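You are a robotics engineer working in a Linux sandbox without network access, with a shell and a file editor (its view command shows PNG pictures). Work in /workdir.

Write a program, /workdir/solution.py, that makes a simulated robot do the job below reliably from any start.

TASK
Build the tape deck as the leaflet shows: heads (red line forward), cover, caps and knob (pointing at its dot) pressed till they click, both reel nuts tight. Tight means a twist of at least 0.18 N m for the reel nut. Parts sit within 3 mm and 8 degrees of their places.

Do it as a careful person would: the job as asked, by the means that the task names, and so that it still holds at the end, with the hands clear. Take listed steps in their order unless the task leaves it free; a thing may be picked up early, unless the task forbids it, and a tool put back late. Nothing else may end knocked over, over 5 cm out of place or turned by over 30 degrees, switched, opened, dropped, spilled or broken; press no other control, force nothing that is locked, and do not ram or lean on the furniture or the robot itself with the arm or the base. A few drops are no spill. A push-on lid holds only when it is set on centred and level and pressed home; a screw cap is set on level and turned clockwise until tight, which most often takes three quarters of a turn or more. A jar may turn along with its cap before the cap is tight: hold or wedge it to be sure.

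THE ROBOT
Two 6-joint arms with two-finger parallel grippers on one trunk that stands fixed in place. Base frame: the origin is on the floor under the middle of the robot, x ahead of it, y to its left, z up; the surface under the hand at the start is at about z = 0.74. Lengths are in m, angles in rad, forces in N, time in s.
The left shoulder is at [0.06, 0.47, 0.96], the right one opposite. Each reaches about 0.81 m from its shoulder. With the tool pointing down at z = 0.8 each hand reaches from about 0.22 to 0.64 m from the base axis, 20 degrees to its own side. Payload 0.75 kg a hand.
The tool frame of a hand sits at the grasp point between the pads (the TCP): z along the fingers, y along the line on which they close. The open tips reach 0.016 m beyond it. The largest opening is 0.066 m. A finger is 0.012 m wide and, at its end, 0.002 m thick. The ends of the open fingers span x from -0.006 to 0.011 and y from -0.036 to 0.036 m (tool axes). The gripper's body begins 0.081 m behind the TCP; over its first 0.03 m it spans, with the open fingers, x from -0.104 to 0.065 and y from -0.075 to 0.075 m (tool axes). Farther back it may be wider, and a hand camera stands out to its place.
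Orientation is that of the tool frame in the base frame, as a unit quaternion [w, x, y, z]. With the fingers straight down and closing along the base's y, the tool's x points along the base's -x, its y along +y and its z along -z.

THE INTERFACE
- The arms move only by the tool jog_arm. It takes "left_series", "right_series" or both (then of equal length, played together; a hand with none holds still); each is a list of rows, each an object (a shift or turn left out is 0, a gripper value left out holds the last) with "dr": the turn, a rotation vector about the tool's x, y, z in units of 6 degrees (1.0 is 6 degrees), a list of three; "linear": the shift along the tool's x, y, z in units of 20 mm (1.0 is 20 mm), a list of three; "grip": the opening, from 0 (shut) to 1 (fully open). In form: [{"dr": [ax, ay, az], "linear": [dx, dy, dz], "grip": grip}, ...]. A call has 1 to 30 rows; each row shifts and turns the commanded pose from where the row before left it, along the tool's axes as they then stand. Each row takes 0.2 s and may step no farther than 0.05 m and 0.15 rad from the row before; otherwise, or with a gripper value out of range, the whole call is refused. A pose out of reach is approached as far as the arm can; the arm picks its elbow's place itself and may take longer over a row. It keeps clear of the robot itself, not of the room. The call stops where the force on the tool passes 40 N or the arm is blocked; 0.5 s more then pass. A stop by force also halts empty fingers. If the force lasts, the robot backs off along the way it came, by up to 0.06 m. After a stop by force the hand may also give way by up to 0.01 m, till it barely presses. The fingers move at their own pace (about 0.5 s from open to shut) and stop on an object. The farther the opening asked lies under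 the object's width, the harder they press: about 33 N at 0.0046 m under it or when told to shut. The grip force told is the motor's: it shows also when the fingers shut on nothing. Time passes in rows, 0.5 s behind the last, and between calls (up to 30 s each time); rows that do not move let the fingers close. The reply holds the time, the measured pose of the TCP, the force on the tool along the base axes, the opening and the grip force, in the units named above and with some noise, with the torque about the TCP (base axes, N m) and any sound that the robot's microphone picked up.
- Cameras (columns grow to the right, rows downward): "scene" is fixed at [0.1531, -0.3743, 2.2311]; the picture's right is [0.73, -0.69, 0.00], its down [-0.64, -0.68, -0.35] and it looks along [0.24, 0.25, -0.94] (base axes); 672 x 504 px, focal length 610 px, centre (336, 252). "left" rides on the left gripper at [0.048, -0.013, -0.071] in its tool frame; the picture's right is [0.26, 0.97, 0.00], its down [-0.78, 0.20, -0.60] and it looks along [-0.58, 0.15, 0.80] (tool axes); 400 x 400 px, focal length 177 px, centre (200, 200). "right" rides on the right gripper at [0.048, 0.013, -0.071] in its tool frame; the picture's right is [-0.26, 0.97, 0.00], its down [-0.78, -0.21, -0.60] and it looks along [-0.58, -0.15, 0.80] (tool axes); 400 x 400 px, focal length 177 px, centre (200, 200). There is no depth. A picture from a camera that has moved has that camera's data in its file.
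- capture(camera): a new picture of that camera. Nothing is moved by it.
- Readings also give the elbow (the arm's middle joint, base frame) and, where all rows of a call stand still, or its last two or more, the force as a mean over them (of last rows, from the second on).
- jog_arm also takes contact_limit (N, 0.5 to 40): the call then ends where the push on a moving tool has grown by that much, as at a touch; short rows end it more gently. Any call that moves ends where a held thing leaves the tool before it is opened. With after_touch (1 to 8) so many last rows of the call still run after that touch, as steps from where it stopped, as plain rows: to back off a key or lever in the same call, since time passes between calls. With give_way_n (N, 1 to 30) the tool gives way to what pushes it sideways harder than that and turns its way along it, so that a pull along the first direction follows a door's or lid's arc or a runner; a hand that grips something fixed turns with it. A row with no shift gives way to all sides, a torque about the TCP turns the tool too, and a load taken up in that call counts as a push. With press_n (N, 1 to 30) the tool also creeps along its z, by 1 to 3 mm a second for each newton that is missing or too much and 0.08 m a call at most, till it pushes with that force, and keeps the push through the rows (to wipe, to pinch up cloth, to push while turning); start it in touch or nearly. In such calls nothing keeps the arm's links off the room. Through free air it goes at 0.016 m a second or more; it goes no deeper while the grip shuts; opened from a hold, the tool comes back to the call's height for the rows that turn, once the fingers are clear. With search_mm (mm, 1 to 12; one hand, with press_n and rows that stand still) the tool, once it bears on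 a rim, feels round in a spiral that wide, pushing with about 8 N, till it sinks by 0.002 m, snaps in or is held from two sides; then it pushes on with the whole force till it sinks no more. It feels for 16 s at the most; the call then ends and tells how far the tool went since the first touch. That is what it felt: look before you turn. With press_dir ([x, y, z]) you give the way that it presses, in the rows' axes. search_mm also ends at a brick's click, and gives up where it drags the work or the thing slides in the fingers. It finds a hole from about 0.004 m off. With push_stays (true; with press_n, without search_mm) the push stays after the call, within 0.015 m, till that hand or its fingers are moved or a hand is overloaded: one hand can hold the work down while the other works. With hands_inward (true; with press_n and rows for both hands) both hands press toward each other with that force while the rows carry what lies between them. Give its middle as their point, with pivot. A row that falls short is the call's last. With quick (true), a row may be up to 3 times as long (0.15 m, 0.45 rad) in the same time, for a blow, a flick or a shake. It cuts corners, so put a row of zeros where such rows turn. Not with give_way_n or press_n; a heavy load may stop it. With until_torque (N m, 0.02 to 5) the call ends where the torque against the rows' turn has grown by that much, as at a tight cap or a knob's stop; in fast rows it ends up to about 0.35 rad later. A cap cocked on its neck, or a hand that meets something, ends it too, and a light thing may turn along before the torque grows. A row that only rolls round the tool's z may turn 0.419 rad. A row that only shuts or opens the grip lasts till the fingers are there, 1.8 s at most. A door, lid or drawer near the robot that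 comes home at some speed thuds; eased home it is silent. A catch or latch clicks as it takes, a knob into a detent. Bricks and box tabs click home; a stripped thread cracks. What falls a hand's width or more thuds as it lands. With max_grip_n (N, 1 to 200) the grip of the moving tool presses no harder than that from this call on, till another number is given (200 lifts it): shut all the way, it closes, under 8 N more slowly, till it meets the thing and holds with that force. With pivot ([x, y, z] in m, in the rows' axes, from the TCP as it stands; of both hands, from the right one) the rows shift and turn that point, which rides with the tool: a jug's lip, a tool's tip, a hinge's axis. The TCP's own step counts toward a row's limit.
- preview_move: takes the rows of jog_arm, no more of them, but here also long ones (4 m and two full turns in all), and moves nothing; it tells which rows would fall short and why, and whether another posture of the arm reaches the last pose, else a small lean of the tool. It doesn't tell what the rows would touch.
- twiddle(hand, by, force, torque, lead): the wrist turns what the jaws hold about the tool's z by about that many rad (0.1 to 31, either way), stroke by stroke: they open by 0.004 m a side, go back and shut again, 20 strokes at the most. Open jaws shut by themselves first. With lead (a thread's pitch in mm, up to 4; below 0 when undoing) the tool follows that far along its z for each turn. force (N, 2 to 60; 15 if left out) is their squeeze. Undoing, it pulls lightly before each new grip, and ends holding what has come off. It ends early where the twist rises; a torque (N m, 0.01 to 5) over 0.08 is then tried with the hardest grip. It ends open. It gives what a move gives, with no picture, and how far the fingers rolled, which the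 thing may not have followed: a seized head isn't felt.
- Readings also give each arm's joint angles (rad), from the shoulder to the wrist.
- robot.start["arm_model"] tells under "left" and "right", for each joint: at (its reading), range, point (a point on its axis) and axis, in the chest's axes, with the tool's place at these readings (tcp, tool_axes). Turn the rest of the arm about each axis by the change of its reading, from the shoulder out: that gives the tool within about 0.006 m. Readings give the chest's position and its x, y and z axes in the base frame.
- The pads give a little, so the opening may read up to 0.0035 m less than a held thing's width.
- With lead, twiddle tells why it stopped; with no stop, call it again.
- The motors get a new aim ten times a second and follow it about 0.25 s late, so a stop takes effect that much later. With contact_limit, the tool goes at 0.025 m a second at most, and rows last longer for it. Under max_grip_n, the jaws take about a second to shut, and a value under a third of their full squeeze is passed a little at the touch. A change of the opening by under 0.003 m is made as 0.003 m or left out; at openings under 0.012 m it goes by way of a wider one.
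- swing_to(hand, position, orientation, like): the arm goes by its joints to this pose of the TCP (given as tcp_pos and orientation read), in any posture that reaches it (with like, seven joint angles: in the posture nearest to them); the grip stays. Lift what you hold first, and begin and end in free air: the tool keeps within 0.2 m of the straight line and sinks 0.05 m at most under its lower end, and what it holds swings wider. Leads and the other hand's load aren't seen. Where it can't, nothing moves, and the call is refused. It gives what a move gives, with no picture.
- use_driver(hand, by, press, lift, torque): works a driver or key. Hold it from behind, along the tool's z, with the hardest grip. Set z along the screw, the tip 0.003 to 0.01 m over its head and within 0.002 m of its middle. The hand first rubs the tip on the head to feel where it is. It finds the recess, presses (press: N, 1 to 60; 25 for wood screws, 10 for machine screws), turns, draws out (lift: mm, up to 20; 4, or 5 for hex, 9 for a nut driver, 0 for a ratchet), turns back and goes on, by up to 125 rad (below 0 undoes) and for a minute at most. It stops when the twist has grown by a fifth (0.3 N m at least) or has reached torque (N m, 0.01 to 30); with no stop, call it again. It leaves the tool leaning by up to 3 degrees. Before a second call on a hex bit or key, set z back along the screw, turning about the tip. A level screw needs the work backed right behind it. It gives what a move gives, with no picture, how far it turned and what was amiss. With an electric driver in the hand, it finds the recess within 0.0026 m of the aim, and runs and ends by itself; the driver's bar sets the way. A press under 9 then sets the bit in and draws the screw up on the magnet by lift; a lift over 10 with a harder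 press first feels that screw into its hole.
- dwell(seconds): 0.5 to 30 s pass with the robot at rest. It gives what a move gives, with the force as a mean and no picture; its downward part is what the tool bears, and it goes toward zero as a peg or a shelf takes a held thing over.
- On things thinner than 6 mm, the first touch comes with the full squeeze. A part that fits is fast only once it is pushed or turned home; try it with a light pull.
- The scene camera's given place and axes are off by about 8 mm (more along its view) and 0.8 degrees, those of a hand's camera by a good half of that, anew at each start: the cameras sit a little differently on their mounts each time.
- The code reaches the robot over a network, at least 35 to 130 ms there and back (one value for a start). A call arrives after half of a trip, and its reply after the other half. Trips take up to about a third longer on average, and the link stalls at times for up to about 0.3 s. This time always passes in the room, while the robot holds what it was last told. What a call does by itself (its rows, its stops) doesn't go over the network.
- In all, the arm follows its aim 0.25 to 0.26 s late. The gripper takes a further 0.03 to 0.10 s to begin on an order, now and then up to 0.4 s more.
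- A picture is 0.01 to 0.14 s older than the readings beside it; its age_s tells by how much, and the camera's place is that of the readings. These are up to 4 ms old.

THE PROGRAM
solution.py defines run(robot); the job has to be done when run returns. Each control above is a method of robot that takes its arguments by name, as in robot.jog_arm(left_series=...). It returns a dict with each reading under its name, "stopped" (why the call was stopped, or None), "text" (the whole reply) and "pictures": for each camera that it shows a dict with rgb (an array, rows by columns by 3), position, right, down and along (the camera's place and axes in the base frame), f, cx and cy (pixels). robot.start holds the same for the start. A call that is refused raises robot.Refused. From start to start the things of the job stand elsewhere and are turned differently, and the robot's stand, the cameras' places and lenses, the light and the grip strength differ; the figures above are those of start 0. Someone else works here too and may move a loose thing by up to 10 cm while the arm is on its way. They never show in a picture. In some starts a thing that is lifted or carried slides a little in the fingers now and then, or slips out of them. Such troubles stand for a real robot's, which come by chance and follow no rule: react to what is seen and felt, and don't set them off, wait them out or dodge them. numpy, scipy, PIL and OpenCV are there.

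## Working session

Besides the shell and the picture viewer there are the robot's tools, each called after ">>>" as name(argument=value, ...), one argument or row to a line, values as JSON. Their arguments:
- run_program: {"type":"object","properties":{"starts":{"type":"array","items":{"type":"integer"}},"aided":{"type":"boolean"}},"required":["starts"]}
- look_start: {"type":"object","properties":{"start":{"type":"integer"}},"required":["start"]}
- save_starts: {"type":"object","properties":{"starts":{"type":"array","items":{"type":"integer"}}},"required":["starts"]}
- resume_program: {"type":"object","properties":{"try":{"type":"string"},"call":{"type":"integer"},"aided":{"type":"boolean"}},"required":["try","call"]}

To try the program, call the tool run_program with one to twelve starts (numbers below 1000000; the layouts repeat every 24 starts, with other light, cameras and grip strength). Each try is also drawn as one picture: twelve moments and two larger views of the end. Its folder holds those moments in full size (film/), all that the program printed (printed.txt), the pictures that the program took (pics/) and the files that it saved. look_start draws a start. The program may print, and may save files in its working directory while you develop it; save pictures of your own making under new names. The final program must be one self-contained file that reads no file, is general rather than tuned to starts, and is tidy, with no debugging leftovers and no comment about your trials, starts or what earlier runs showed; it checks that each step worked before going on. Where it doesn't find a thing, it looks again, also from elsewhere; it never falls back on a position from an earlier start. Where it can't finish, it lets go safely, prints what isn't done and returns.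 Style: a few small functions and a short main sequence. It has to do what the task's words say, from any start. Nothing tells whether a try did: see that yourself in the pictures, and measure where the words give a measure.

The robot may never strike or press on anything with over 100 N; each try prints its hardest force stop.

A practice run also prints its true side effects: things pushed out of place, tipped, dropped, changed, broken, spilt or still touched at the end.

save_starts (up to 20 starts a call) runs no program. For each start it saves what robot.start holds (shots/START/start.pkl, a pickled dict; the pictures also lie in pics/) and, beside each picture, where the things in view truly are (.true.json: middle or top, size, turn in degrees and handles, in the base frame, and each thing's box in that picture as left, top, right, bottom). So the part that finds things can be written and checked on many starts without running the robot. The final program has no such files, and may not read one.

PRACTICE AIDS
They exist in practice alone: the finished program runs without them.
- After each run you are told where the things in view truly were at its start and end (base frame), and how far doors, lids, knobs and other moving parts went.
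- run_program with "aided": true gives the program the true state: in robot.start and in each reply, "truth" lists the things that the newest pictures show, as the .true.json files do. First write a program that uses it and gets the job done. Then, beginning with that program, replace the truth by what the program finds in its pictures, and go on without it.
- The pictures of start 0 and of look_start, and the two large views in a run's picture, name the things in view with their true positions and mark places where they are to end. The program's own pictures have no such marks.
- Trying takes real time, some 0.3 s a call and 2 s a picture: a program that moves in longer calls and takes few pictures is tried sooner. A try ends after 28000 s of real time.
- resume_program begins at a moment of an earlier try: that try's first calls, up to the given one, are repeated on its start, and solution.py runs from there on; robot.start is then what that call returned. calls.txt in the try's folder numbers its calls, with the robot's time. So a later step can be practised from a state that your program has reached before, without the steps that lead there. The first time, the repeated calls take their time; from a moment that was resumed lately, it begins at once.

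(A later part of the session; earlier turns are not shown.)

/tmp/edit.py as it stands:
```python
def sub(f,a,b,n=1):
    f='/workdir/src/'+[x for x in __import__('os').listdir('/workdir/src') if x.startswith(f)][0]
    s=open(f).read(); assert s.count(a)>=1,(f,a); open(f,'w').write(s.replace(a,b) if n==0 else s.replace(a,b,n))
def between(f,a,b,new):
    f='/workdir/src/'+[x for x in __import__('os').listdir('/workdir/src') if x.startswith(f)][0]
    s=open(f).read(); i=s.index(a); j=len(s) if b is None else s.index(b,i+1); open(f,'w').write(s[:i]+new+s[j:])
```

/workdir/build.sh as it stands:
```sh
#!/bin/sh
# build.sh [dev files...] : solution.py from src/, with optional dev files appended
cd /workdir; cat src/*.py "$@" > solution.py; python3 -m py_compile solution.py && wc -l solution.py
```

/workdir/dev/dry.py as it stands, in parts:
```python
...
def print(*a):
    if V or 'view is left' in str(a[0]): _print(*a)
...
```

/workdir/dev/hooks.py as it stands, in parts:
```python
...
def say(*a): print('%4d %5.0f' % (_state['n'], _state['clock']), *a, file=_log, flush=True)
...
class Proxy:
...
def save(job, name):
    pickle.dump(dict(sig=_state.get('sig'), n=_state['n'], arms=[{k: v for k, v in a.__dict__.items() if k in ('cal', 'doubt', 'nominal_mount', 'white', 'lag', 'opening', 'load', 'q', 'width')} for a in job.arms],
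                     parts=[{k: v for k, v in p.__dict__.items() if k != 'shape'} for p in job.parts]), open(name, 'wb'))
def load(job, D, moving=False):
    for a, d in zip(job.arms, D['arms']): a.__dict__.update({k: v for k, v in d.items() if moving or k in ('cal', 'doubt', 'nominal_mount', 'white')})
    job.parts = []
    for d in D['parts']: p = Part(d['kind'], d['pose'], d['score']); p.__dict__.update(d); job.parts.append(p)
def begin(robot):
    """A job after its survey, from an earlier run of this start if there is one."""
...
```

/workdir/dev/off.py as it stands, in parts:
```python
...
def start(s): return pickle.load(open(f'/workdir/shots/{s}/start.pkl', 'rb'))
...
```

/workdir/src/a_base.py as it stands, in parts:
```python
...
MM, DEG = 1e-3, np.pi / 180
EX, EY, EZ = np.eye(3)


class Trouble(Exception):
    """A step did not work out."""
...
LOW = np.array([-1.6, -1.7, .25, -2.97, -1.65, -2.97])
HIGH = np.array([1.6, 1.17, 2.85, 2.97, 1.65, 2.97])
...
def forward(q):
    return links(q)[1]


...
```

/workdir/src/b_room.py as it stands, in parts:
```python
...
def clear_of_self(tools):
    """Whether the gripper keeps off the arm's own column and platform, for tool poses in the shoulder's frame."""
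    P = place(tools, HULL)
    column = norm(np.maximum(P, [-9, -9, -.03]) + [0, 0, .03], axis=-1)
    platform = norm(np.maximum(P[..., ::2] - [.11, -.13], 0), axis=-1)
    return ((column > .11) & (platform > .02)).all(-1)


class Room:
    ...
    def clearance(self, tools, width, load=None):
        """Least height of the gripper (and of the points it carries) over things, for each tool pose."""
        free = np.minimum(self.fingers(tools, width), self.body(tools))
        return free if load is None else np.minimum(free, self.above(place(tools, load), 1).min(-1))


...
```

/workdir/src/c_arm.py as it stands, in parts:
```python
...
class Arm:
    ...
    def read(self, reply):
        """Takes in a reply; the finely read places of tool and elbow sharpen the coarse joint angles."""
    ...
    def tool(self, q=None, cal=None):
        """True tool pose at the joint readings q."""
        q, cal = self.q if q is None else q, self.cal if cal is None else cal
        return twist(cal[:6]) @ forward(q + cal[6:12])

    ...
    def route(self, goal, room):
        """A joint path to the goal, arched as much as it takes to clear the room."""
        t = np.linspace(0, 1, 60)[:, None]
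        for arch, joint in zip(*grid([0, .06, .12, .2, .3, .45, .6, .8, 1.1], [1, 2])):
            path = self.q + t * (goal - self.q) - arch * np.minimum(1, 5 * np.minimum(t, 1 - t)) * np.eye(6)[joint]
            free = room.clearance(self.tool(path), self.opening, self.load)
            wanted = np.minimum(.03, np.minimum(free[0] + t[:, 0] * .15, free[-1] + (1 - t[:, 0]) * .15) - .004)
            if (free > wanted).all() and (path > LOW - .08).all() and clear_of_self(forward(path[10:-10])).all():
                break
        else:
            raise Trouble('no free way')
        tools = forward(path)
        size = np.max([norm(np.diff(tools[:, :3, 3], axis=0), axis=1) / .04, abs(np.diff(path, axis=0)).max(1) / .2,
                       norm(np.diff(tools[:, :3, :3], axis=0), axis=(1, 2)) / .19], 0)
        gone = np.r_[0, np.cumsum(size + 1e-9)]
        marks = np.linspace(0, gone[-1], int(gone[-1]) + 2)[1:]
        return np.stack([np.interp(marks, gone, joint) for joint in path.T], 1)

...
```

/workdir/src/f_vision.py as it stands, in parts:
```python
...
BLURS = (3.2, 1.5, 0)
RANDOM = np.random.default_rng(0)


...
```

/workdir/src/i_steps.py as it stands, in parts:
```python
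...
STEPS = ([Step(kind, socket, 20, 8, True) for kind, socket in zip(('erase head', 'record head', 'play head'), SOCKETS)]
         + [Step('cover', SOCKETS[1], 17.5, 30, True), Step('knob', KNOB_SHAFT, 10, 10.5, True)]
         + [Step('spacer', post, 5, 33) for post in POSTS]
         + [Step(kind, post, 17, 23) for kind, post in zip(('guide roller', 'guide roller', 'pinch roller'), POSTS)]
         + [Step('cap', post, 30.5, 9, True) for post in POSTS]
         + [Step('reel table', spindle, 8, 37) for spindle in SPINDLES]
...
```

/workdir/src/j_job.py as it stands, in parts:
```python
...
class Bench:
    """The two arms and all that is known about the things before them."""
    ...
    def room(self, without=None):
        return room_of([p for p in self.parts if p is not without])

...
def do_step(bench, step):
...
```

```bash
cd /workdir && cat src/j_job.py dev/hooks.py dev/dry.py dev/exp7.py dev/edit.py
```

```text
# ---------------------------------------------------------------- keeping track of the parts

SURVEY = [(.15, .1, .33), (-.19, .06, .28), (-.14, .28, .27), (-.12, .48, .27), (.02, .38, .27), (.16, .46, .27), (.14, .26, .27)]


def slanted(azimuth, slope=.8):
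    return np.array([slope * np.cos(azimuth), slope * np.sin(azimuth), -1])


class Bench:
    """The two arms and all that is known about the things before them."""

    def __init__(self, robot):
        self.arms, self.parts = (Arm(robot, 'left'), Arm(robot, 'right')), []

    def room(self, without=None):
        return room_of([p for p in self.parts if p is not without])

    def use(self, arm, room):
        """Opens this arm's hand and gets the other arm out of its way."""
        self.arms[arm is self.arms[0]].park(room)
        arm.grip(OPEN)

    def nearest_arm(self, spot):
        return min(self.arms, key=lambda arm: norm(arm.cal[:3] - spot))

    def look(self, views, room, arm=None):
        """Pictures for those of the views (target, distance, direction) that an arm can get."""
        pictures = []
        for target, distance, direction in views:
            looker = arm or self.nearest_arm(target)
            self.use(looker, room)
            try:
                looker.travel(looker.aim_camera(target, distance, room, direction), room)
                pictures.append(looker.snap())
            except Trouble as trouble:
                print(f'One view is left out: {trouble}.')
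        if not pictures:
            raise Trouble('no view of that place')
        return pictures

    def survey(self):
        """Calibrates both arms at the deck and finds the things around it."""
        (left, right), room = self.arms, Room(DECK + UNSEEN)
        of_deck, of_table = [], []
        for arm in (right, left):
            self.use(arm, room)
            of_deck += learn_arm(arm, room)
            if arm is right:
                left.guess_deck(right.shoulder - right.cal[:3])
            of_table += self.look([(np.array([x, -y * arm.side, TABLE]), far, -EZ) for x, y, far in SURVEY], room, arm)
        self.parts.append(find_leaflet(of_deck + of_table))
        take_stock(of_table, self.parts)

    def close_views(self, spot, size, sides):
        """Views of a spot from so many sides, as seen from the nearest arm; None is from above."""
        arm = self.nearest_arm(spot)
        outward = np.arctan2(*(spot - arm.cal[:3])[1::-1])
        return [(spot, .14 + .3 * size, -EZ if side is None else slanted(outward + side * arm.side)) for side in sides]

    def inspect(self, suspect):
        """Looks at a part from close by, puts the records right, and returns what truly lies there, if anything."""
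        sides = (.9, -.9, 2.6, None) if suspect.kind.endswith(('head', 'cover')) else (.9, -.9, None)
        pictures = self.look(self.close_views(suspect.middle, suspect.shape.scale, sides), self.room())
        self.parts = [p for p in self.parts if p is not suspect]
        part = identify(suspect.kind, pictures, suspect.middle, self.parts)
        say('inspected', suspect.kind, suspect.middle * 1e3, '->', part.kind, part.middle * 1e3, 'up', part.pose[2, :3], 'score %.2f' % part.score)
        note(inspected=part.kind, pose=part.pose, score=part.score, views=[p.n for p in pictures])
        if part.score < SURE or any(p.fitted and p.kind == part.kind and p.overlaps(part) for p in self.parts):
            return None
        part.checked = True
        self.keep(part)
        return part

    def keep(self, part):
        for new in [part, part.stand()] if part.on_stand() else [part]:
            self.parts = [p for p in self.parts if p.fitted or not p.overlaps(new)] + [new]

    def search_views(self, near):
        """Ever wider sets of views for seeking a part."""
        if near is not None:
            yield [(near, .24, direction) for direction in (slanted(1.2, .5), slanted(-1.2, .5), -EZ)]
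        yield [(np.r_[reel.middle[:2], TABLE] - .045 * slanted(a, 1) * [1, 1, 0], .2, slanted(a, 1.2))
               for reel in self.parts if reel.on_stand() for a in (-1.8, -.6, .6, 1.8)] or [(np.zeros(3), .25, -EZ)]
        for azimuth in (.8, -.8, 2.4):
            yield [(np.array([x, side * y, TABLE]), .85 * far, slanted(side * azimuth, .5))
                   for side in (1, -1) for x, y, far in SURVEY + [(0, .05, .3), (.05, .6, .3)]]

    def seek(self, kind, near=None):
        """Looks again from other places and sides till no part of that kind is missing."""
        mirages = []
        for effort, views in enumerate(self.search_views(near)):
            if not missing(self.parts, [kind]):
                return
            known = [p for p in self.parts if effort < 3 or p.checked or p.kind not in SMALL]
            suspects = Overview(self.look(views, self.room()), known, True).sightings(kind, all_ways(kind))
            say('seek', kind, len(views), *['%s %.2f' % (np.int32(s.middle * 1e3), s.score) for s in suspects[:6]])
            for suspect in [s for s in suspects if not any(s.overlaps(m) for m in mirages)][:4]:
                if missing(self.parts, [kind]) and not self.inspect(suspect):
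                    mirages.append(suspect)

    def find(self, kind, near):
        """A loose part of that kind, the one nearest to a point, as it lies now."""
        for _ in range(4):
            loose = [p for p in self.parts if p.kind == kind and not p.fitted]
            suspect = min(loose, key=lambda p: norm(p.middle - near), default=None)
            part = suspect and self.inspect(suspect)
            if part and part.kind == kind:
                return part
            self.seek(kind, suspect and suspect.middle)
        raise Trouble(f'no {kind} is to be found')

    def examine(self, step, arm):
        """The part as it sits at a step's place, or None if it is not there."""
        shape, spot = SHAPES[step.kind], step.goal[:3, 3]
        pictures = self.look(self.close_views(spot, shape.scale, (.9, -.9)), self.room())
        starts = shift(z=np.linspace(-8 * MM * (step.kind == 'reel nut'), step.slide, 12)) @ step.goal
        yaw = .15 if len(alike(step.kind, step.goal)) == 1 else 0
        part = Part(step.kind, *search(shape, pictures, starts, [MM, MM, 2 * MM, 0, 0, yaw]))
        say('examined', step.kind, untwist(inv(step.goal) @ part.pose) * np.repeat([1e3, 1 / DEG], 3), 'score %.2f' % part.score)
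        note(examined=step.kind, pose=part.pose, score=part.score, views=[p.n for p in pictures])
        return part if part.score > LIKELY else None


# ---------------------------------------------------------------- handling one part

def approach(move, hull):
    """Brings the open fingers from hovering to either side of the part."""
    arm = move.arm
    arm.grip(move.opening)
    tip = place(move.tool(), [TIP_MIDDLE, 0, TIP])
    clear = move.tool(move.way * (((place(move.pose, hull) - tip) @ move.way).max() + 3 * MM))
    arm.line(clear)
    arm.settle(clear)
    for _ in range(3):
        arm.line(move.tool(), step=.005)
        if (arm.tool() - move.tool())[:3, 3] @ move.way < 1.5 * MM:
            break
    say('at grasp, miss in tool', untwist(inv(move.tool()) @ arm.tool()) * 1e3)


def withdraw(move):
    move.arm.grip(move.opening)
    move.arm.line(frame(p=HOVER * move.way) @ move.arm.tool())


def gauge(part, move, trust=False):
    """Corrects the grasp by a picture of the part in the fingers; returns whether the part sat otherwise."""
    picture, expected = move.arm.snap().from_hand(), inv(move.grasp)
    spread = [3 * MM, 3 * MM, 3 * MM, .05, .05, .05] if part.kind in REELS else [3 * MM, .3 * MM, 3 * MM, 0, .15, 0]
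    seen, score = search(part.shape, [picture], expected[None], spread, 1000,
                         cost=lambda poses: surprise(poses, expected, np.array(spread[:3]) / 2, .08))
    slid = norm(seen[:3, 3] - expected[:3, 3]) > 3.5 * MM or angle_between(seen[:3, 2], expected[:3, 2]) > 7 * DEG
    say('gauge %.2f' % score, 'was %.2f' % agreement(part.shape, expected[None], picture, 2)[0], 'shift', (seen - expected)[:3, 3] * 1e3, 'turn', untwist(seen @ inv(expected))[3:] / DEG, 'SLID' * int(slid), 'w %.1f' % (move.arm.width * 1e3))
    note(gauge=part.kind, inside=expected, seen=seen, score=score)
    if slid or trust or part.kind in REELS:
        move.grasp = inv(seen)
    move.arm.load = place(inv(move.grasp), part.shape.hull)
    return slid


def pick(bench, part, move):
    """Grasps and lifts the part; the move's grasp then tells how it is held."""
    arm, room = move.arm, bench.room()
    bench.use(arm, room)
    arm.travel(arm.nearest(move.tool(HOVER * move.way), move.q), room)
    spin = 0 if len(alike(part.kind, part.pose)) > 1 and abs(part.pose[2, 2]) > .99 else .03
    pose, score = search(part.shape, [arm.snap()], move.pose[None], [2 * MM, 2 * MM, 0, 0, 0, spin])
    say('hover', part.kind, 'score %.2f' % score, 'moved', (pose - move.pose)[:3, 3] * 1e3)
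    if score < LIKELY:
        raise Trouble('it is no longer where it was')
    part.pose = move.pose = pose
    approach(move, part.shape.hull)
    arm.grip(0)
    say('gripped', arm.width * 1e3, 'of %.1f' % (move.width * 1e3), 'miss in tool', untwist(inv(move.tool()) @ arm.tool()) * 1e3)
    inside = inv(move.grasp)
    inside[[0, 2], 3] = place(inv(arm.tool()), part.middle)[[0, 2]]
    if part.kind in REELS:
        level = rim_grasps([-4]).frames
        inside = frame(p=(inside - inv(move.grasp))[:3, 3]) @ inv(level[np.argmax(level[:, 2, 1] * move.grasp[2, 1])])
        move.width = 12 * MM
    if not -5.5 * MM < arm.width - move.width < 4 * MM:
        withdraw(move)
        raise Trouble('the fingers did not close on it properly')
    move.grasp, arm.opening, arm.load = inv(inside), move.width, place(inside, part.shape.hull)


def height_over(move):
    """How far the held part is above the move's place."""
    return (move.arm.tool() @ inv(move.grasp) - move.pose)[2, 3]


def line_up(part, move, height):
    """Holds the part steady at that height over the move's place."""
    move.arm.line(move.tool(height * EZ))
    ok = move.arm.settle(move.tool(height * EZ), point=place(inv(move.tool()), move.pose[:3, 3] - EZ * part.shape.size[2] / 2))
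    say('lined up', ok, (move.arm.tool() @ inv(move.grasp) - move.pose)[:3, 3] * 1e3)


def set_down(part, move):
    line_up(part, move, 4 * MM)
    move.arm.line(move.tool(-1.5 * MM * EZ), step=.005)
    say('set down', (move.arm.tool() @ inv(move.grasp) - move.pose)[:3, 3] * 1e3)
    part.pose = move.pose
    withdraw(move)


def insert(part, move, step):
    """Feels the part into its place, pushes it home and lets go."""
    arm, release = move.arm, move.pose[2, 3] - step.goal[2, 3]
    move.pose[2, 3] = step.goal[2, 3]
    for reach in (4, 7, 10):
        line_up(part, move, step.slide + 5 * MM)
        arm.clicked = False
        arm.press(step.force, search_mm=reach)
        say('searched', arm.clicked, (arm.tool() @ inv(move.grasp) - move.pose)[:3, 3] * 1e3, arm.reply['stopped'] and 'sank')
        if not arm.clicked and height_over(move) < step.slide - 3 * MM and (step.clicks or height_over(move) > release + 2 * MM):
            arm.press(step.force, 12)
            say('pressed', arm.clicked, (arm.tool() @ inv(move.grasp) - move.pose)[:3, 3] * 1e3)
        if arm.clicked or height_over(move) < max(step.slide - 4 * MM, 2 * MM):
            part.pose = step.goal
            return withdraw(move)
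        arm.rise(.02)
        gauge(part, move, trust=True)
    raise Trouble('it does not go in')


def deliver(bench, part, plan, move, step, finish=True):
    """Carries the held part to its goal or to a stop on the way; returns whether it was the goal."""
    arm = move.arm
    for _ in range(3):
        move, final = plan.next_move(move, finish)
        say('next', final, move.pose[:3, 3] * 1e3, 'up', move.pose[2, :3], 'tool z', move.tool()[:3, 2], 'cost %.1f' % move.cost)
        arm.travel(arm.nearest(move.tool(HOVER * EZ), move.q), plan.room)
        if not gauge(part, move):
            break
    if final:
        insert(part, move, step)
    else:
        set_down(part, move)
    return final


def carry(bench, part, step, whim):
    """Takes the part one grasp further; returns whether it is then at its goal."""
    plan = Plan(bench.arms, part, step, bench.room(part), whim)
    move = plan.first_move()
    arm = move.arm
    say('move', arm.name, 'tool z', move.tool()[:3, 2], 'x', move.tool()[:3, 0], 'way', move.way, 'cost %.1f' % move.cost)
    pick(bench, part, move)
    try:
        arm.line(frame(p=HOVER * move.lift) @ arm.tool())
        gauge(part, move)
        return deliver(bench, part, plan, move, step)
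    except Trouble:
        if arm.load is not None:
            arm.rise(.02)
            deliver(bench, part, plan, move, step, finish=False)
        else:
            spot = arm.tool()[:3, 3]
            part.pose = shift(*spot[:2], floors(part.kind, spot, [])[-1]) @ rests(part.kind)[0]
        raise


def push_home(bench, part, whim):
    """Presses on the part's top with the shut fingers; returns whether it clicked."""
    room, pushes = bench.room(part), fingertip_pushes(part.shape)
    chance = whim * RANDOM.random((len(YAWS), len(pushes.frames)))
    move = cheapest(Reaches(arm, part.pose @ YAWS, pushes, room).best(chance) for arm in bench.arms)
    if np.isinf(move.cost):
        raise Trouble('no way to press on it')
    arm = move.arm
    bench.use(arm, room)
    arm.travel(arm.nearest(move.tool(HOVER * EZ), move.q), bench.room())
    arm.grip(0)
    arm.line(move.tool(3 * MM * EZ))
    arm.settle(move.tool(3 * MM * EZ))
    arm.clicked = False
    arm.press(25, 14)
    say('pushed home', arm.clicked, untwist(inv(move.tool()) @ arm.tool()) * 1e3)
    arm.rise(HOVER)
    return arm.clicked


def tighten(bench, nut):
    """Turns the nut clockwise, stroke by stroke, till it twice resists."""
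    pose = shift(*nut.middle[:2], NUT_TIGHT)
    room = bench.room(nut)
    move, sweep = screw_stroke(bench.arms, pose, room)
    arm, resisted = move.arm, 0
    say('stroke', arm.name, 'sweep %.0f' % (sweep / DEG), 'tool z', move.tool()[:3, 2], 'cost %.1f' % move.cost)
    bench.use(arm, room)
    arm.travel(arm.nearest(move.tool(HOVER * EZ), move.q), bench.room())
    approach(move, nut.shape.hull + 7 * MM * EZ)
    path = [move.q]
    for angle in np.linspace(0, sweep, 27):
        path.append(arm.nearest(move.pose @ turn(EZ, -angle) @ move.grasp, path[-1]))
    for _ in range(int(50 / sweep)):
        arm.grip(0)
        start = arm.tool()
        stopped = arm.follow(path[2:], until_torque=.3, press_n=3, press_dir=(-start[2, :3]).tolist())['stopped']
        say('turned', untwist(arm.tool() @ inv(start))[3:] / DEG, 'tip', place(arm.tool(), [TIP_MIDDLE, 0, TIP]) * 1e3, 'w %.1f' % (arm.width * 1e3), arm.reply[arm.name + '_force'], arm.reply[arm.name + '_ft_torque'], stopped)
        arm.grip(move.opening)
        resisted = resisted + 1 if stopped else 0
        if resisted == 2:
            break
        arm.follow(path[1 + np.argmin(abs(np.array(path[1:]) - arm.q).sum(1)):0:-2] + path[1:2])
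    withdraw(move)
    return resisted == 2


# ---------------------------------------------------------------- the job

def fit(bench, step, whim):
    """Brings a part to the step's place and makes sure that it sits there."""
    part = bench.find(step.kind, step.goal[:3, 3])
    for _ in range(5):
        if carry(bench, part, step, whim):
            break
        part = bench.find(step.kind, part.middle)
    else:
        raise Trouble('it does not get to its place')
    clicked = any(arm.clicked for arm in bench.arms)
    for attempt in range(3):
        seen = bench.examine(step, None)
        if not seen:
            raise Trouble('it is not at its place')
        part.pose = seen.pose
        if not step.clicks or clicked:
            break
        clicked = push_home(bench, part, attempt)
    if step.kind == 'reel nut':
        tighten(bench, part)
        bench.examine(step, None)
    elif part.middle[2] - step.goal[2, 3] > 2.5 * MM:
        raise Trouble('it is not down')
    part.fitted = part.checked = True


def do_step(bench, step):
    for attempt in range(5):
        for arm in bench.arms:
            arm.clicked = False
        try:
            return fit(bench, step, attempt)
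        except Trouble as trouble:
            print(f'The {step.kind}: {trouble}.')
            say('TROUBLE', trouble)
    raise Trouble(f'the {step.kind} cannot be fitted')


def run(robot):
    bench = Bench(robot)
    bench.survey()
    for step in STEPS:
        do_step(bench, step)


# ==== development hooks
import pickle, time, sys, glob, os, traceback
np.set_printoptions(precision=2, suppress=True, linewidth=220)
_log = open('dev.txt', 'w'); _calls = open('jog.txt', 'w'); _meta = open('meta.pkl', 'wb'); _state = dict(n=0, clock=0, truth=None)
def say(*a): print('%4d %5.0f' % (_state['n'], _state['clock']), *a, file=_log, flush=True)
def note(**k): pickle.dump(dict(k, n=_state['n']), _meta); _meta.flush()
class Proxy:
    def __init__(self, robot): self.robot, self.start, self.Refused = robot, robot.start, robot.Refused
    def __getattr__(self, name):
        def call(**k):
            r = getattr(self.robot, name)(**k); _state['n'] += 1; _state['clock'] = r.get('clock', _state['clock']); _state['truth'] = r.get('truth'); return r
        return call
_snap = Arm.snap
def _snap2(self):
    p = _snap(self); p.n = _state['n']
    note(pic=True, arm=self.name, q=p.q, width=p.width, f=p.focal, cal=self.cal, mount=self.nominal_mount, white=getattr(self, 'white', None), by=sys._getframe(1).f_code.co_name + '<' + sys._getframe(2).f_code.co_name, truth=_state['truth'])
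    return p
Arm.snap = _snap2
_jog = Arm.jog
def _jog2(self, rows, **o):
    r = _jog(self, rows, **o); o = {k: v for k, v in o.items() if k not in ('press_dir', 'pivot')}
    print(_state['n'], r['clock'], self.name[0], sys._getframe(1).f_code.co_name, len(rows), o or '', r['stopped'] or '', 'q', np.round(self.q * 1e3).astype(int), 'tip', place(self.tool(), [TIP_MIDDLE, 0, TIP]) * 1e3, 'w %.1f' % (self.width * 1e3), 'F', r[self.name + '_force'], 'T', r[self.name + '_ft_torque'], 'G', r[self.name + '_grip_force'],
          '|', ' / '.join(l for l in r['text'].split('\n') if not l.startswith(('left_', 'right_', 'chest', 'clock'))), file=_calls, flush=True)
    return r
Arm.jog = _jog2
def _signature(robot): return hash(robot.start['pictures']['scene']['rgb'][::9, ::9].astype(int).sum().item())
def save(job, name):
    pickle.dump(dict(sig=_state.get('sig'), n=_state['n'], arms=[{k: v for k, v in a.__dict__.items() if k in ('cal', 'doubt', 'nominal_mount', 'white', 'lag', 'opening', 'load', 'q', 'width')} for a in job.arms],
                     parts=[{k: v for k, v in p.__dict__.items() if k != 'shape'} for p in job.parts]), open(name, 'wb'))
def load(job, D, moving=False):
    for a, d in zip(job.arms, D['arms']): a.__dict__.update({k: v for k, v in d.items() if moving or k in ('cal', 'doubt', 'nominal_mount', 'white')})
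    job.parts = []
    for d in D['parts']: p = Part(d['kind'], d['pose'], d['score']); p.__dict__.update(d); job.parts.append(p)
def begin(robot):
    """A job after its survey, from an earlier run of this start if there is one."""
    _state['sig'] = _signature(robot); job = Bench(Proxy(robot))
    for f in sorted(glob.glob('/workdir/runs/*/stock.pkl'))[::-1]:
        D = pickle.load(open(f, 'rb'))
        if D['sig'] == _state['sig']:
            load(job, D); say('loaded', f)
            for a in job.arms: a.park(job.room())
            return job
    job.survey(); save(job, 'stock.pkl'); return job
"""Dry run: perfect vision and motion. dry.py [-v] starts..."""
exec(open('/workdir/dev/o.py').read())
import traceback
V='-v' in sys.argv; G={}; log=[]
def say(*a):
    if V: print(*a)
    if a[0]=='move': log.append(' %s%d%s[%.0f]'%(a[1][0],np.degrees(np.arccos(-a[3][2])),'/' if a[7][2]<.99 else '',float(a[8].split()[1])))
    if a[0]=='next': log.append('>%d%s'%(np.degrees(np.arccos(-a[6][2])),'' if a[1] else '_'))
    if a[0]=='stroke': log.append(' %s%s'%(a[1][0],a[2][6:]))
    if a[0]=='TROUBLE': log.append(' !!'+str(a[1]))
def follow(self,path,**o):
    path=np.array(path)
    if len(path) and abs(np.diff(np.r_[[self.q],path],axis=0)).max()>.6: log.append(' JUMP(%s)'%sys._getframe(2).f_code.co_name)
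    self.q=path[-1].copy(); self.reply=dict(self.reply,stopped=None)
    if 'until_torque' in o: G['n']=G.get('n',0)+1; self.reply['stopped']='x' if G['n']%5 in(4,0) else None
    return self.reply
Arm.follow=follow
def settle(self,goal,**k): self.q=self.nearest(goal); return True
Arm.settle=settle
def press(self,force,rows=2,**o): self.rise(-G.pop('h',0)); self.clicked=True; self.reply['stopped']='x'
Arm.press=press
def grip(self,w,**o): self.opening,self.load=min(w,OPEN),None; self.width=self.opening if w else G.get('w',0)
Arm.grip=grip
class Pic:
    n=0
    def from_hand(s): return s
Arm.snap=lambda self:Pic()
def search(shape,pics,starts,*a,**k): return starts[0].copy(),1.
def agreement(*a): return [1.]
_approach,_line_up,_inspect=approach,line_up,Bench.inspect
def approach(move,hull): G['w']=.012 if move.lift is not move.way else move.width; _approach(move,hull)
def line_up(part,move,h): G['h']=h-.002; _line_up(part,move,h)
def inspect(self,s): G['s']=s; return _inspect(self,s)
Bench.inspect=inspect
def identify(kind,*a): return Part(kind,G['s'].pose,1.)
_print=print
def print(*a):
    if V or 'view is left' in str(a[0]): _print(*a)
for s in [int(a) for a in sys.argv[1:] if a[0]!='-']:
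    b=bench_of(s); log.clear(); t=time.time()
    for step in STEPS:
        log.append(' | '+step.kind[:4])
        if not any(p.kind==step.kind and not p.fitted for p in b.parts): log.append(' MISSING'); continue
        try: fit(b,step,0)
        except Trouble as e:
            log.append(' !!FAIL '+str(e))
            if V: traceback.print_exc()
            p=min([p for p in b.parts if p.kind==step.kind and not p.fitted],key=lambda p:norm(p.middle-step.goal[:3,3])); log.append(' at %s'%np.int32(p.middle*1e3)); p.pose=step.goal; p.fitted=True
            for a in b.arms: a.grip(OPEN); a.q=np.r_[0,-.75,1.9,0,1,0]
    _print(s,'%.0fs'%(time.time()-t),''.join(log),flush=True)
def run(robot):
    bench = begin(robot)
    say('missing', missing(bench.parts))
    for kind in missing(bench.parts):
        bench.seek(kind)
    say('missing', missing(bench.parts))
    for p in sorted([p for p in bench.parts if p.kind not in FIXTURES and not p.checked], key=lambda p: p.middle[1]):
        if p in bench.parts:
            try:
                q = bench.inspect(p)
                if not q or q.kind != p.kind: say('LOST', p.kind); bench.seek(p.kind, p.middle)
            except Trouble as e: say('TROUBLE', e)
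    say('missing', missing(bench.parts))
    save(bench, 'inspected.pkl')
def sub(f,a,b,n=1):
    f='/workdir/src/'+[x for x in __import__('os').listdir('/workdir/src') if x.startswith(f)][0]
    s=open(f).read(); assert s.count(a)>=1,(f,a); open(f,'w').write(s.replace(a,b) if n==0 else s.replace(a,b,n))
def between(f,a,b,new):
    f='/workdir/src/'+[x for x in __import__('os').listdir('/workdir/src') if x.startswith(f)][0]
    s=open(f).read(); i=s.index(a); j=len(s) if b is None else s.index(b,i+1); open(f,'w').write(s[:i]+new+s[j:])
```

```bash
cd /workdir && cat dev/o.py && ls runs | tail -30 && ls runs/020_*48* 
```

```text
import os,glob,json,pickle,time,sys,copy
from PIL import Image
for _f in sorted(glob.glob('/workdir/src/*.py')): exec(compile(open(_f).read(),_f,'exec'))
np.set_printoptions(precision=3, suppress=True, linewidth=220)
def say(*a): print(*a)
class FakeRobot:
    def __init__(s,n): s.start=pickle.load(open(f'/workdir/shots/{n%24}/start.pkl','rb'))
def loadrun(run,start=None,own=False):
    d=glob.glob(f'/workdir/runs/{run:03d}_start{"*" if start is None else start}')[0] if isinstance(run,int) else run
    D=pickle.load(open(d+'/dump.pkl','rb')); n=int(d.split('start')[-1].split('_')[0]); arms={}
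    for k,v in D['arms'].items():
        a=arms[k]=Arm(FakeRobot(n),k); a.cal,a.doubt,a.nominal_mount=v['cal'],v['doubt'],v['nominal_mount']
    pics=[]
    for i,p in enumerate(D['pics']):
        a=arms[p['arm']]; a.q,a.width=p['q'],p['width']; c=a.cal
        if own: a.cal=p['cal']
        P=Picture(a,dict(rgb=p['rgb'],f=p['f'],cx=200,cy=200)); P.tag=p['tag']; P.index=i; P.cal0=p['cal']; pics.append(P); a.cal=c
    return arms,pics,D
def truth(n): return json.load(open(glob.glob(f'/workdir/shots/{n%24}/pics/*scene*.true.json')[0]))['things']
def montage(ims, cols, name='/tmp/m.png'):
    h = max(i.shape[0] for i in ims); w = max(i.shape[1] for i in ims)
    W = np.zeros((h * ((len(ims) + cols - 1) // cols), w * cols, 3), np.uint8)
    for k, i in enumerate(ims): W[k // cols * h:k // cols * h + i.shape[0], k % cols * w:k % cols * w + i.shape[1]] = i
    Image.fromarray(W).save(name)
def overlay(p,pts=(),k=1,text='',centre=None,rad=None,size=200,gamma=1):
    if centre is None: A=np.array([[k,0,(k-1)/2],[0,k,(k-1)/2.]]); n=int(400*k)
    else:
        Y=place(p.view,np.array(centre)); u=p.pixels(Y); k=size/2/(rad/norm(Y)*p.focal*(norm(Y)/Y[2])**1.5); n=size; A=np.array([[k,0,n/2-k*u[0]],[0,k,n/2-k*u[1]]])
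    im=cv2.warpAffine(255*(p.rgb/255)**gamma,A,(n,n),flags=cv2.INTER_CUBIC).clip(0,255).astype(np.uint8)
    for X,c in zip(pts,[(255,0,255),(0,255,255),(0,255,0),(255,255,0)]*20):
        X=np.asarray(X)
        if not len(X): continue
        uv=X if X.shape[-1]==2 else p.project(X)
        for u in np.clip(uv@A[:,:2].T+A[:,2],-99,3000): cv2.circle(im,np.int32(u*16),11,c,-1,cv2.LINE_AA,4)
    cv2.putText(im,str(text),(3,13),0,.45,(255,255,0),1); return im

_loadrun=loadrun
def loadrun(run,start=None,own=False):
    arms,pics,D=_loadrun(run,start,own)
    for p,d in zip(pics,D['pics']): p.truth=d.get('truth')
    for a in arms.values(): a.white=D['arms'][a.name].get('white') if D['arms'][a.name].get('white') is not None else plate_colour([p for p in pics if p.arm is a][:8]) if any(p.arm is a for p in pics) else None
    return arms,pics,D

NAME={'roller spacer':'spacer','roller cap':'cap','head cover':'cover'}
def seen_edges(shape,M,p):
    E=shape.edges; eye=place(inv(M),p.camera[:3,3]); f=lambda n:((eye-E[:,:3])*n).sum(1)>0
    a,b=f(E[:,6:9]),f(E[:,9:12]); return place(M,E[(a^b)|(a&b&(E[:,12]>0)),:3])
def marks(shape,M,p):
    o=[np.zeros((0,3))]; eye=place(inv(M),p.camera[:3,3])
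    for k,S in shape.spots.items():
        if k in('red','steel') and k!=shape.paint: o.append(place(M,S[(S[:,6]>0)&(((eye-S[:,:3])*S[:,3:6]).sum(1)>0),:3]))
    if 'green' in shape.spots and shape.paint!='green': o.append(place(M,[[0,0,-.018]]))
    return np.concatenate(o)
def show(shape,M,p,text='',size=160,gamma=.8):
    return overlay(p,[seen_edges(shape,M,p),marks(shape,M,p)],text=text,centre=M[:3,3],rad=shape.size.max()*.6+.012,size=size,gamma=gamma)

def ortho(pics,z=TABLE,cell=.002,xr=(-.28,.42),yr=(-.62,.68)):
    x,y=np.meshgrid(np.arange(xr[1],xr[0],-cell),np.arange(yr[1],yr[0],-cell),indexing='ij'); P=np.stack([x,y,0*x+z],-1); A=0;W=1e-12
    for p in pics:
        uv=p.project(P); d=p.camera[:3,3]-P; w=sample(p.free,uv)*(d[...,2]/norm(d,axis=-1))**30*(place(p.view,P)[...,2]>.02)
        A=A+sample(p.rgb,uv)*w[...,None]; W=W+w
    return np.uint8(np.clip(A/W[...,None],0,255))

def runfolder(run,start): return glob.glob(f'/workdir/runs/{run:03d}_start{start}*')[0]
def metas(run,start):
    f=open(runfolder(run,start)+'/meta.pkl','rb'); o=[]
    while True:
        try: o.append(pickle.load(f))
        except Exception: return o
class Run:
    def __init__(s,run,start):
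        s.dir=runfolder(run,start); s.meta=metas(run,start); s.pics={m['n']:m for m in s.meta if m.get('pic')}; s.files=dict(zip(s.pics,sorted(glob.glob(s.dir+'/pics/*.png'),key=lambda f:int(os.path.basename(f).split('_')[0]))[-len(s.pics):])); s.robot=FakeRobot(start); s.arms={k:Arm(s.robot,k) for k in('left','right')}
    def pic(s,n):
        m=s.pics[n]; a=copy.copy(s.arms[m['arm']]); a.cal,a.nominal_mount,a.q,a.width,a.white=m['cal'],m['mount'],m['q'],m['width'],m['white']
        P=Picture(a,dict(rgb=np.array(Image.open(s.files[n]).convert('RGB')),f=m['f'],cx=200,cy=200)); P.n=n; P.by=m['by']; P.truth=m['truth']; return P
    def by(s,word): return [n for n,m in s.pics.items() if word in m['by']]

def note(**k): pass
def stock(d,name='stock.pkl'):
    D=pickle.load(open(getattr(d,'dir',d)+'/'+name,'rb')); o=[]
    for d in D['parts']: p=Part(d['kind'],d['pose'],d['score']); p.__dict__.update(d); o.append(p)
    return o
def bench_of(start,names=('inspected.pkl','stock.pkl')):
    for name in names:
        fs=sorted(glob.glob(f'/workdir/runs/*_start{start}/{name}'))
        if fs: break
    b=Bench(FakeRobot(start)); D=pickle.load(open(fs[-1],'rb'))
    for a,d in zip(b.arms,D['arms']): a.__dict__.update({k:v for k,v in d.items() if k in('cal','doubt','nominal_mount','white')})
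    b.parts=stock(os.path.dirname(fs[-1]),name); return b
013_start23
013_start5
013_start9
014_start24
014_start25
014_start27
014_start28
014_start29
014_start30
014_start31
014_start32
015_start28
016_start28
017_start24
017_start30
018_start24
018_start30
019_start30
020_start48
020_start49
020_start50
020_start51
020_start52
020_start53
020_start54
020_start55
020_start56
020_start57
020_start58
020_start59
calls.txt
dev.txt
film
film.png
jog.txt
meta.pkl
pics
printed.txt
solution.py
stock.pkl
```

View /workdir/start0/pics/000_scene.png

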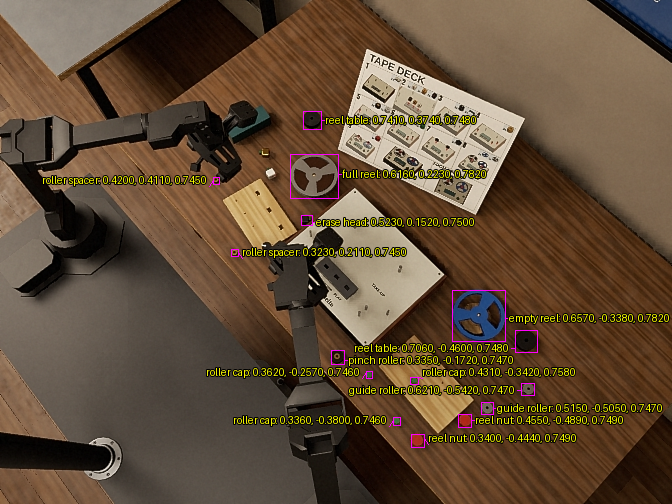

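```bash
cd /workdir && export OMP_NUM_THREADS=1 OPENBLAS_NUM_THREADS=1 && python3 - <<'E'
exec(open('dev/edit.py').read())
between('c_','        t = np.linspace(0, 1, 60)[:, None]','        tools = forward(path)','''        t = np.linspace(0, 1, 60)[:, None]
        plain = [-size * np.eye(6)[joint] for size in (0, .06, .12, .2, .3, .45, .6) for joint in (1, 2)]
        wild = np.linspace(.1, 1, 400)[:, None] * RANDOM.normal([0, -.5, -.3, 0, 0, 0], [.3, .4, .6, .5, .7, .5], (400, 6))
        for arch in [*plain, *wild]:
            path = self.q + t * (goal - self.q) + arch * np.minimum(1, 5 * np.minimum(t, 1 - t))
            free = room.clearance(self.tool(path), self.opening, self.load)
            wanted = np.minimum(.03, np.minimum(free[0] + t[:, 0] * .15, free[-1] + (1 - t[:, 0]) * .15) - .004)
            within = (path > np.minimum(LOW, self.q) - .08) & (path < np.maximum(HIGH, self.q) + .06)
            if (free > wanted).all() and within.all() and clear_of_self(forward(path[10:-10])).all():
                break
        else:
            raise Trouble('no free way')
''')
sub('f_','RANDOM = np.random.default_rng(0)\n','')
sub('a_','EX, EY, EZ = np.eye(3)\n','EX, EY, EZ = np.eye(3)\nRANDOM = np.random.default_rng(0)\n')
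E
(python3 dev/dry.py 49 51 52 > /tmp/d1.txt 2>&1 &  python3 dev/dry.py 55 56 59 > /tmp/d2.txt 2>&1; wait); cat /tmp/d1.txt /tmp/d2.txt
```

```text
49 39s  | eras l40[6]>40_ r29[1]>29 | reco !!FAIL no way to grasp the record head at [115 393 -64] | play l40[13]>50_ r9[8]>9_ r39[5]>50_ r9[0]>9 | cove !!FAIL no way to grasp the cover at [-158  513  -56] | knob l30[1]>29 | spac l30[2]>29 | spac r22[1]>22 | spac l45[7]>44_ r0[0]>0 | guid r7[0]>7 | guid r7[0]>7 | pinc r7[0]>7 | cap r7[0]>7 | cap r7[0]>7 | cap r7[0]>7 | reel l37[6]>37_ r22[1]>22 | reel r15[0]>15 | full !!FAIL no way to grasp the full reel at [126 284 -32] | empt r61/[6]>94 | reel r37[2]>52 r110 | reel r7[0]>7 r120
51 36s  | eras l30/[6]>30_ r39[2]>50 | reco l40[7]>50_ r39[3]>50 | play l39[2]>50 | cove l20[1]>19 | knob l7[0]>7 | spac l0[0]>0 | spac l7[4]>7_ r0[0]>0 | spac l45[3]>44 | guid !!FAIL no way to grasp the guide roller at [173 -95 -67] | guid r7[0]>7 | pinc r7[0]>7 | cap r15[1]>15 | cap r7[0]>7 | cap r7[0]>7 | reel l30[1]>29 | reel r7[0]>7 | full l65/[4]>94 | empt r65/[5]>94 | reel r22[0]>22 r110 | reel r7[0]>7 r120
52 46s  | eras l19[6]>20_ r39[2]>50 | reco l39[6]>50_ r9[0]>9 | play l0[9]>0_ l39[5]>50_ r9[0]>9 | cove l40[1]>40 | knob l7[0]>7 | spac r0[0]>0 | spac r0[0]>0 | spac l45[8]>45_ r0[0]>0 | guid r7[2]>7 | guid r15[1]>15 | pinc r7[0]>7 | cap r7[0]>7 | cap r7[0]>7 | cap r7[0]>7 | reel l37[2]>37 | reel r7[0]>7 | full l65/[4]>94 | empt r65/[6]>94 | reel r7[0]>7 r120 | reel r7[0]>7 r120
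55 35s  | eras !!FAIL no way to grasp the erase head at [  6 291 -64] | reco l0[6]>0_ l50[2]>40 | play l40[7]>50_ r40[2]>49 | cove l19[2]>19 | knob l7[0]>7 | spac l0[0]>0 | spac l15[6]>15_ r0[0]>0 | spac l37[2]>37 | guid r30[1]>29 | guid r7[0]>7 | pinc r7[0]>7 | cap r29[1]>29 | cap r7[0]>7 | cap r7[0]>7 | reel l22[1]>22 | reel r15[0]>15 | full l65/[5]>94 | empt r65/[4]>94 | reel r37[1]>37 l110 | reel r14[0]>15 r120
56 36s  | eras r19[1]>19 | reco l50[7]>40_ r9[0]>9 | play l30[7]>59_ r9[0]>9 | cove l50[3]>50 | knob l7[0]>7 | spac l15[1]>15 | spac l15[3]>15_ r0[0]>0 | spac l15[3]>15_ r0[0]>0 | guid r7[0]>7 | guid r15[3]>15 | pinc r7[0]>7 | cap r7[0]>7 | cap r7[0]>7 | cap r7[0]>7 | reel l45[2]>44 | reel r7[0]>7 | full !!FAIL no way to grasp the full reel at [ 50 307 -32] | empt r65/[5]>94 | reel r22[0]>22 r120 | reel r7[0]>7 r120
59 49s  | eras !!FAIL no way to grasp the erase head at [ 27 208 -64] | reco l40[6]>50_ r9[0]>9 | play l40[7]>50_ r50[2]>40 | cove l40[5]>40_ r9[0]>9 | knob l45[6]>45_ r22[1]>22 | spac r7[0]>7 | spac l45[6]>44_ r0[0]>0 | spac l44[6]>44_ r0[0]>0 | guid !!FAIL no way to grasp the guide roller at [ 160 -240  -67] | guid r22[1]>22 | pinc !!FAIL no way to grasp the pinch roller at [  13 -407  -67] | cap r7[0]>7 | cap r7[0]>7 | cap r7[0]>7 | reel l45[6]>44_ r15[1]>15 | reel r29[1]>29 | full !!FAIL no way to grasp the full reel at [101 280 -32] | empt r56/[7]>94 | reel r22[0]>22 r120 | reel r7[0]>7 r120
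```

```bash
cd /workdir && cat > dev/exp8.py <<'E'
RESUME = None   # (run folder glob, step index done)
ONLY = None
def run(robot):
    first = 0
    if RESUME:
        folder = glob.glob('/workdir/runs/' + RESUME[0])[0]
        fake = Proxy(robot); fake.start = pickle.load(open('/workdir/shots/%d/start.pkl' % (int(folder.split('start')[-1]) % 24), 'rb'))
        bench = Bench(fake); D = pickle.load(open(folder + '/after%d.pkl' % RESUME[1], 'rb')); load(bench, D, True); _state['n'] = D['n']; first = RESUME[1] + 1
    else:
        bench = begin(robot)
    for i, step in list(enumerate(STEPS))[first:]:
        if ONLY and i not in ONLY: continue
        say('=====', i, step.kind)
        try:
            do_step(bench, step)
        except Trouble as e:
            say('FAILED', e); print('FAILED', i, e)
        except Exception:
            say(traceback.format_exc()); print('CRASH', i); return
        save(bench, 'after%d.pkl' % i)
E
./build.sh dev/hooks.py dev/exp8.py
```

```text
1715 solution.py
```

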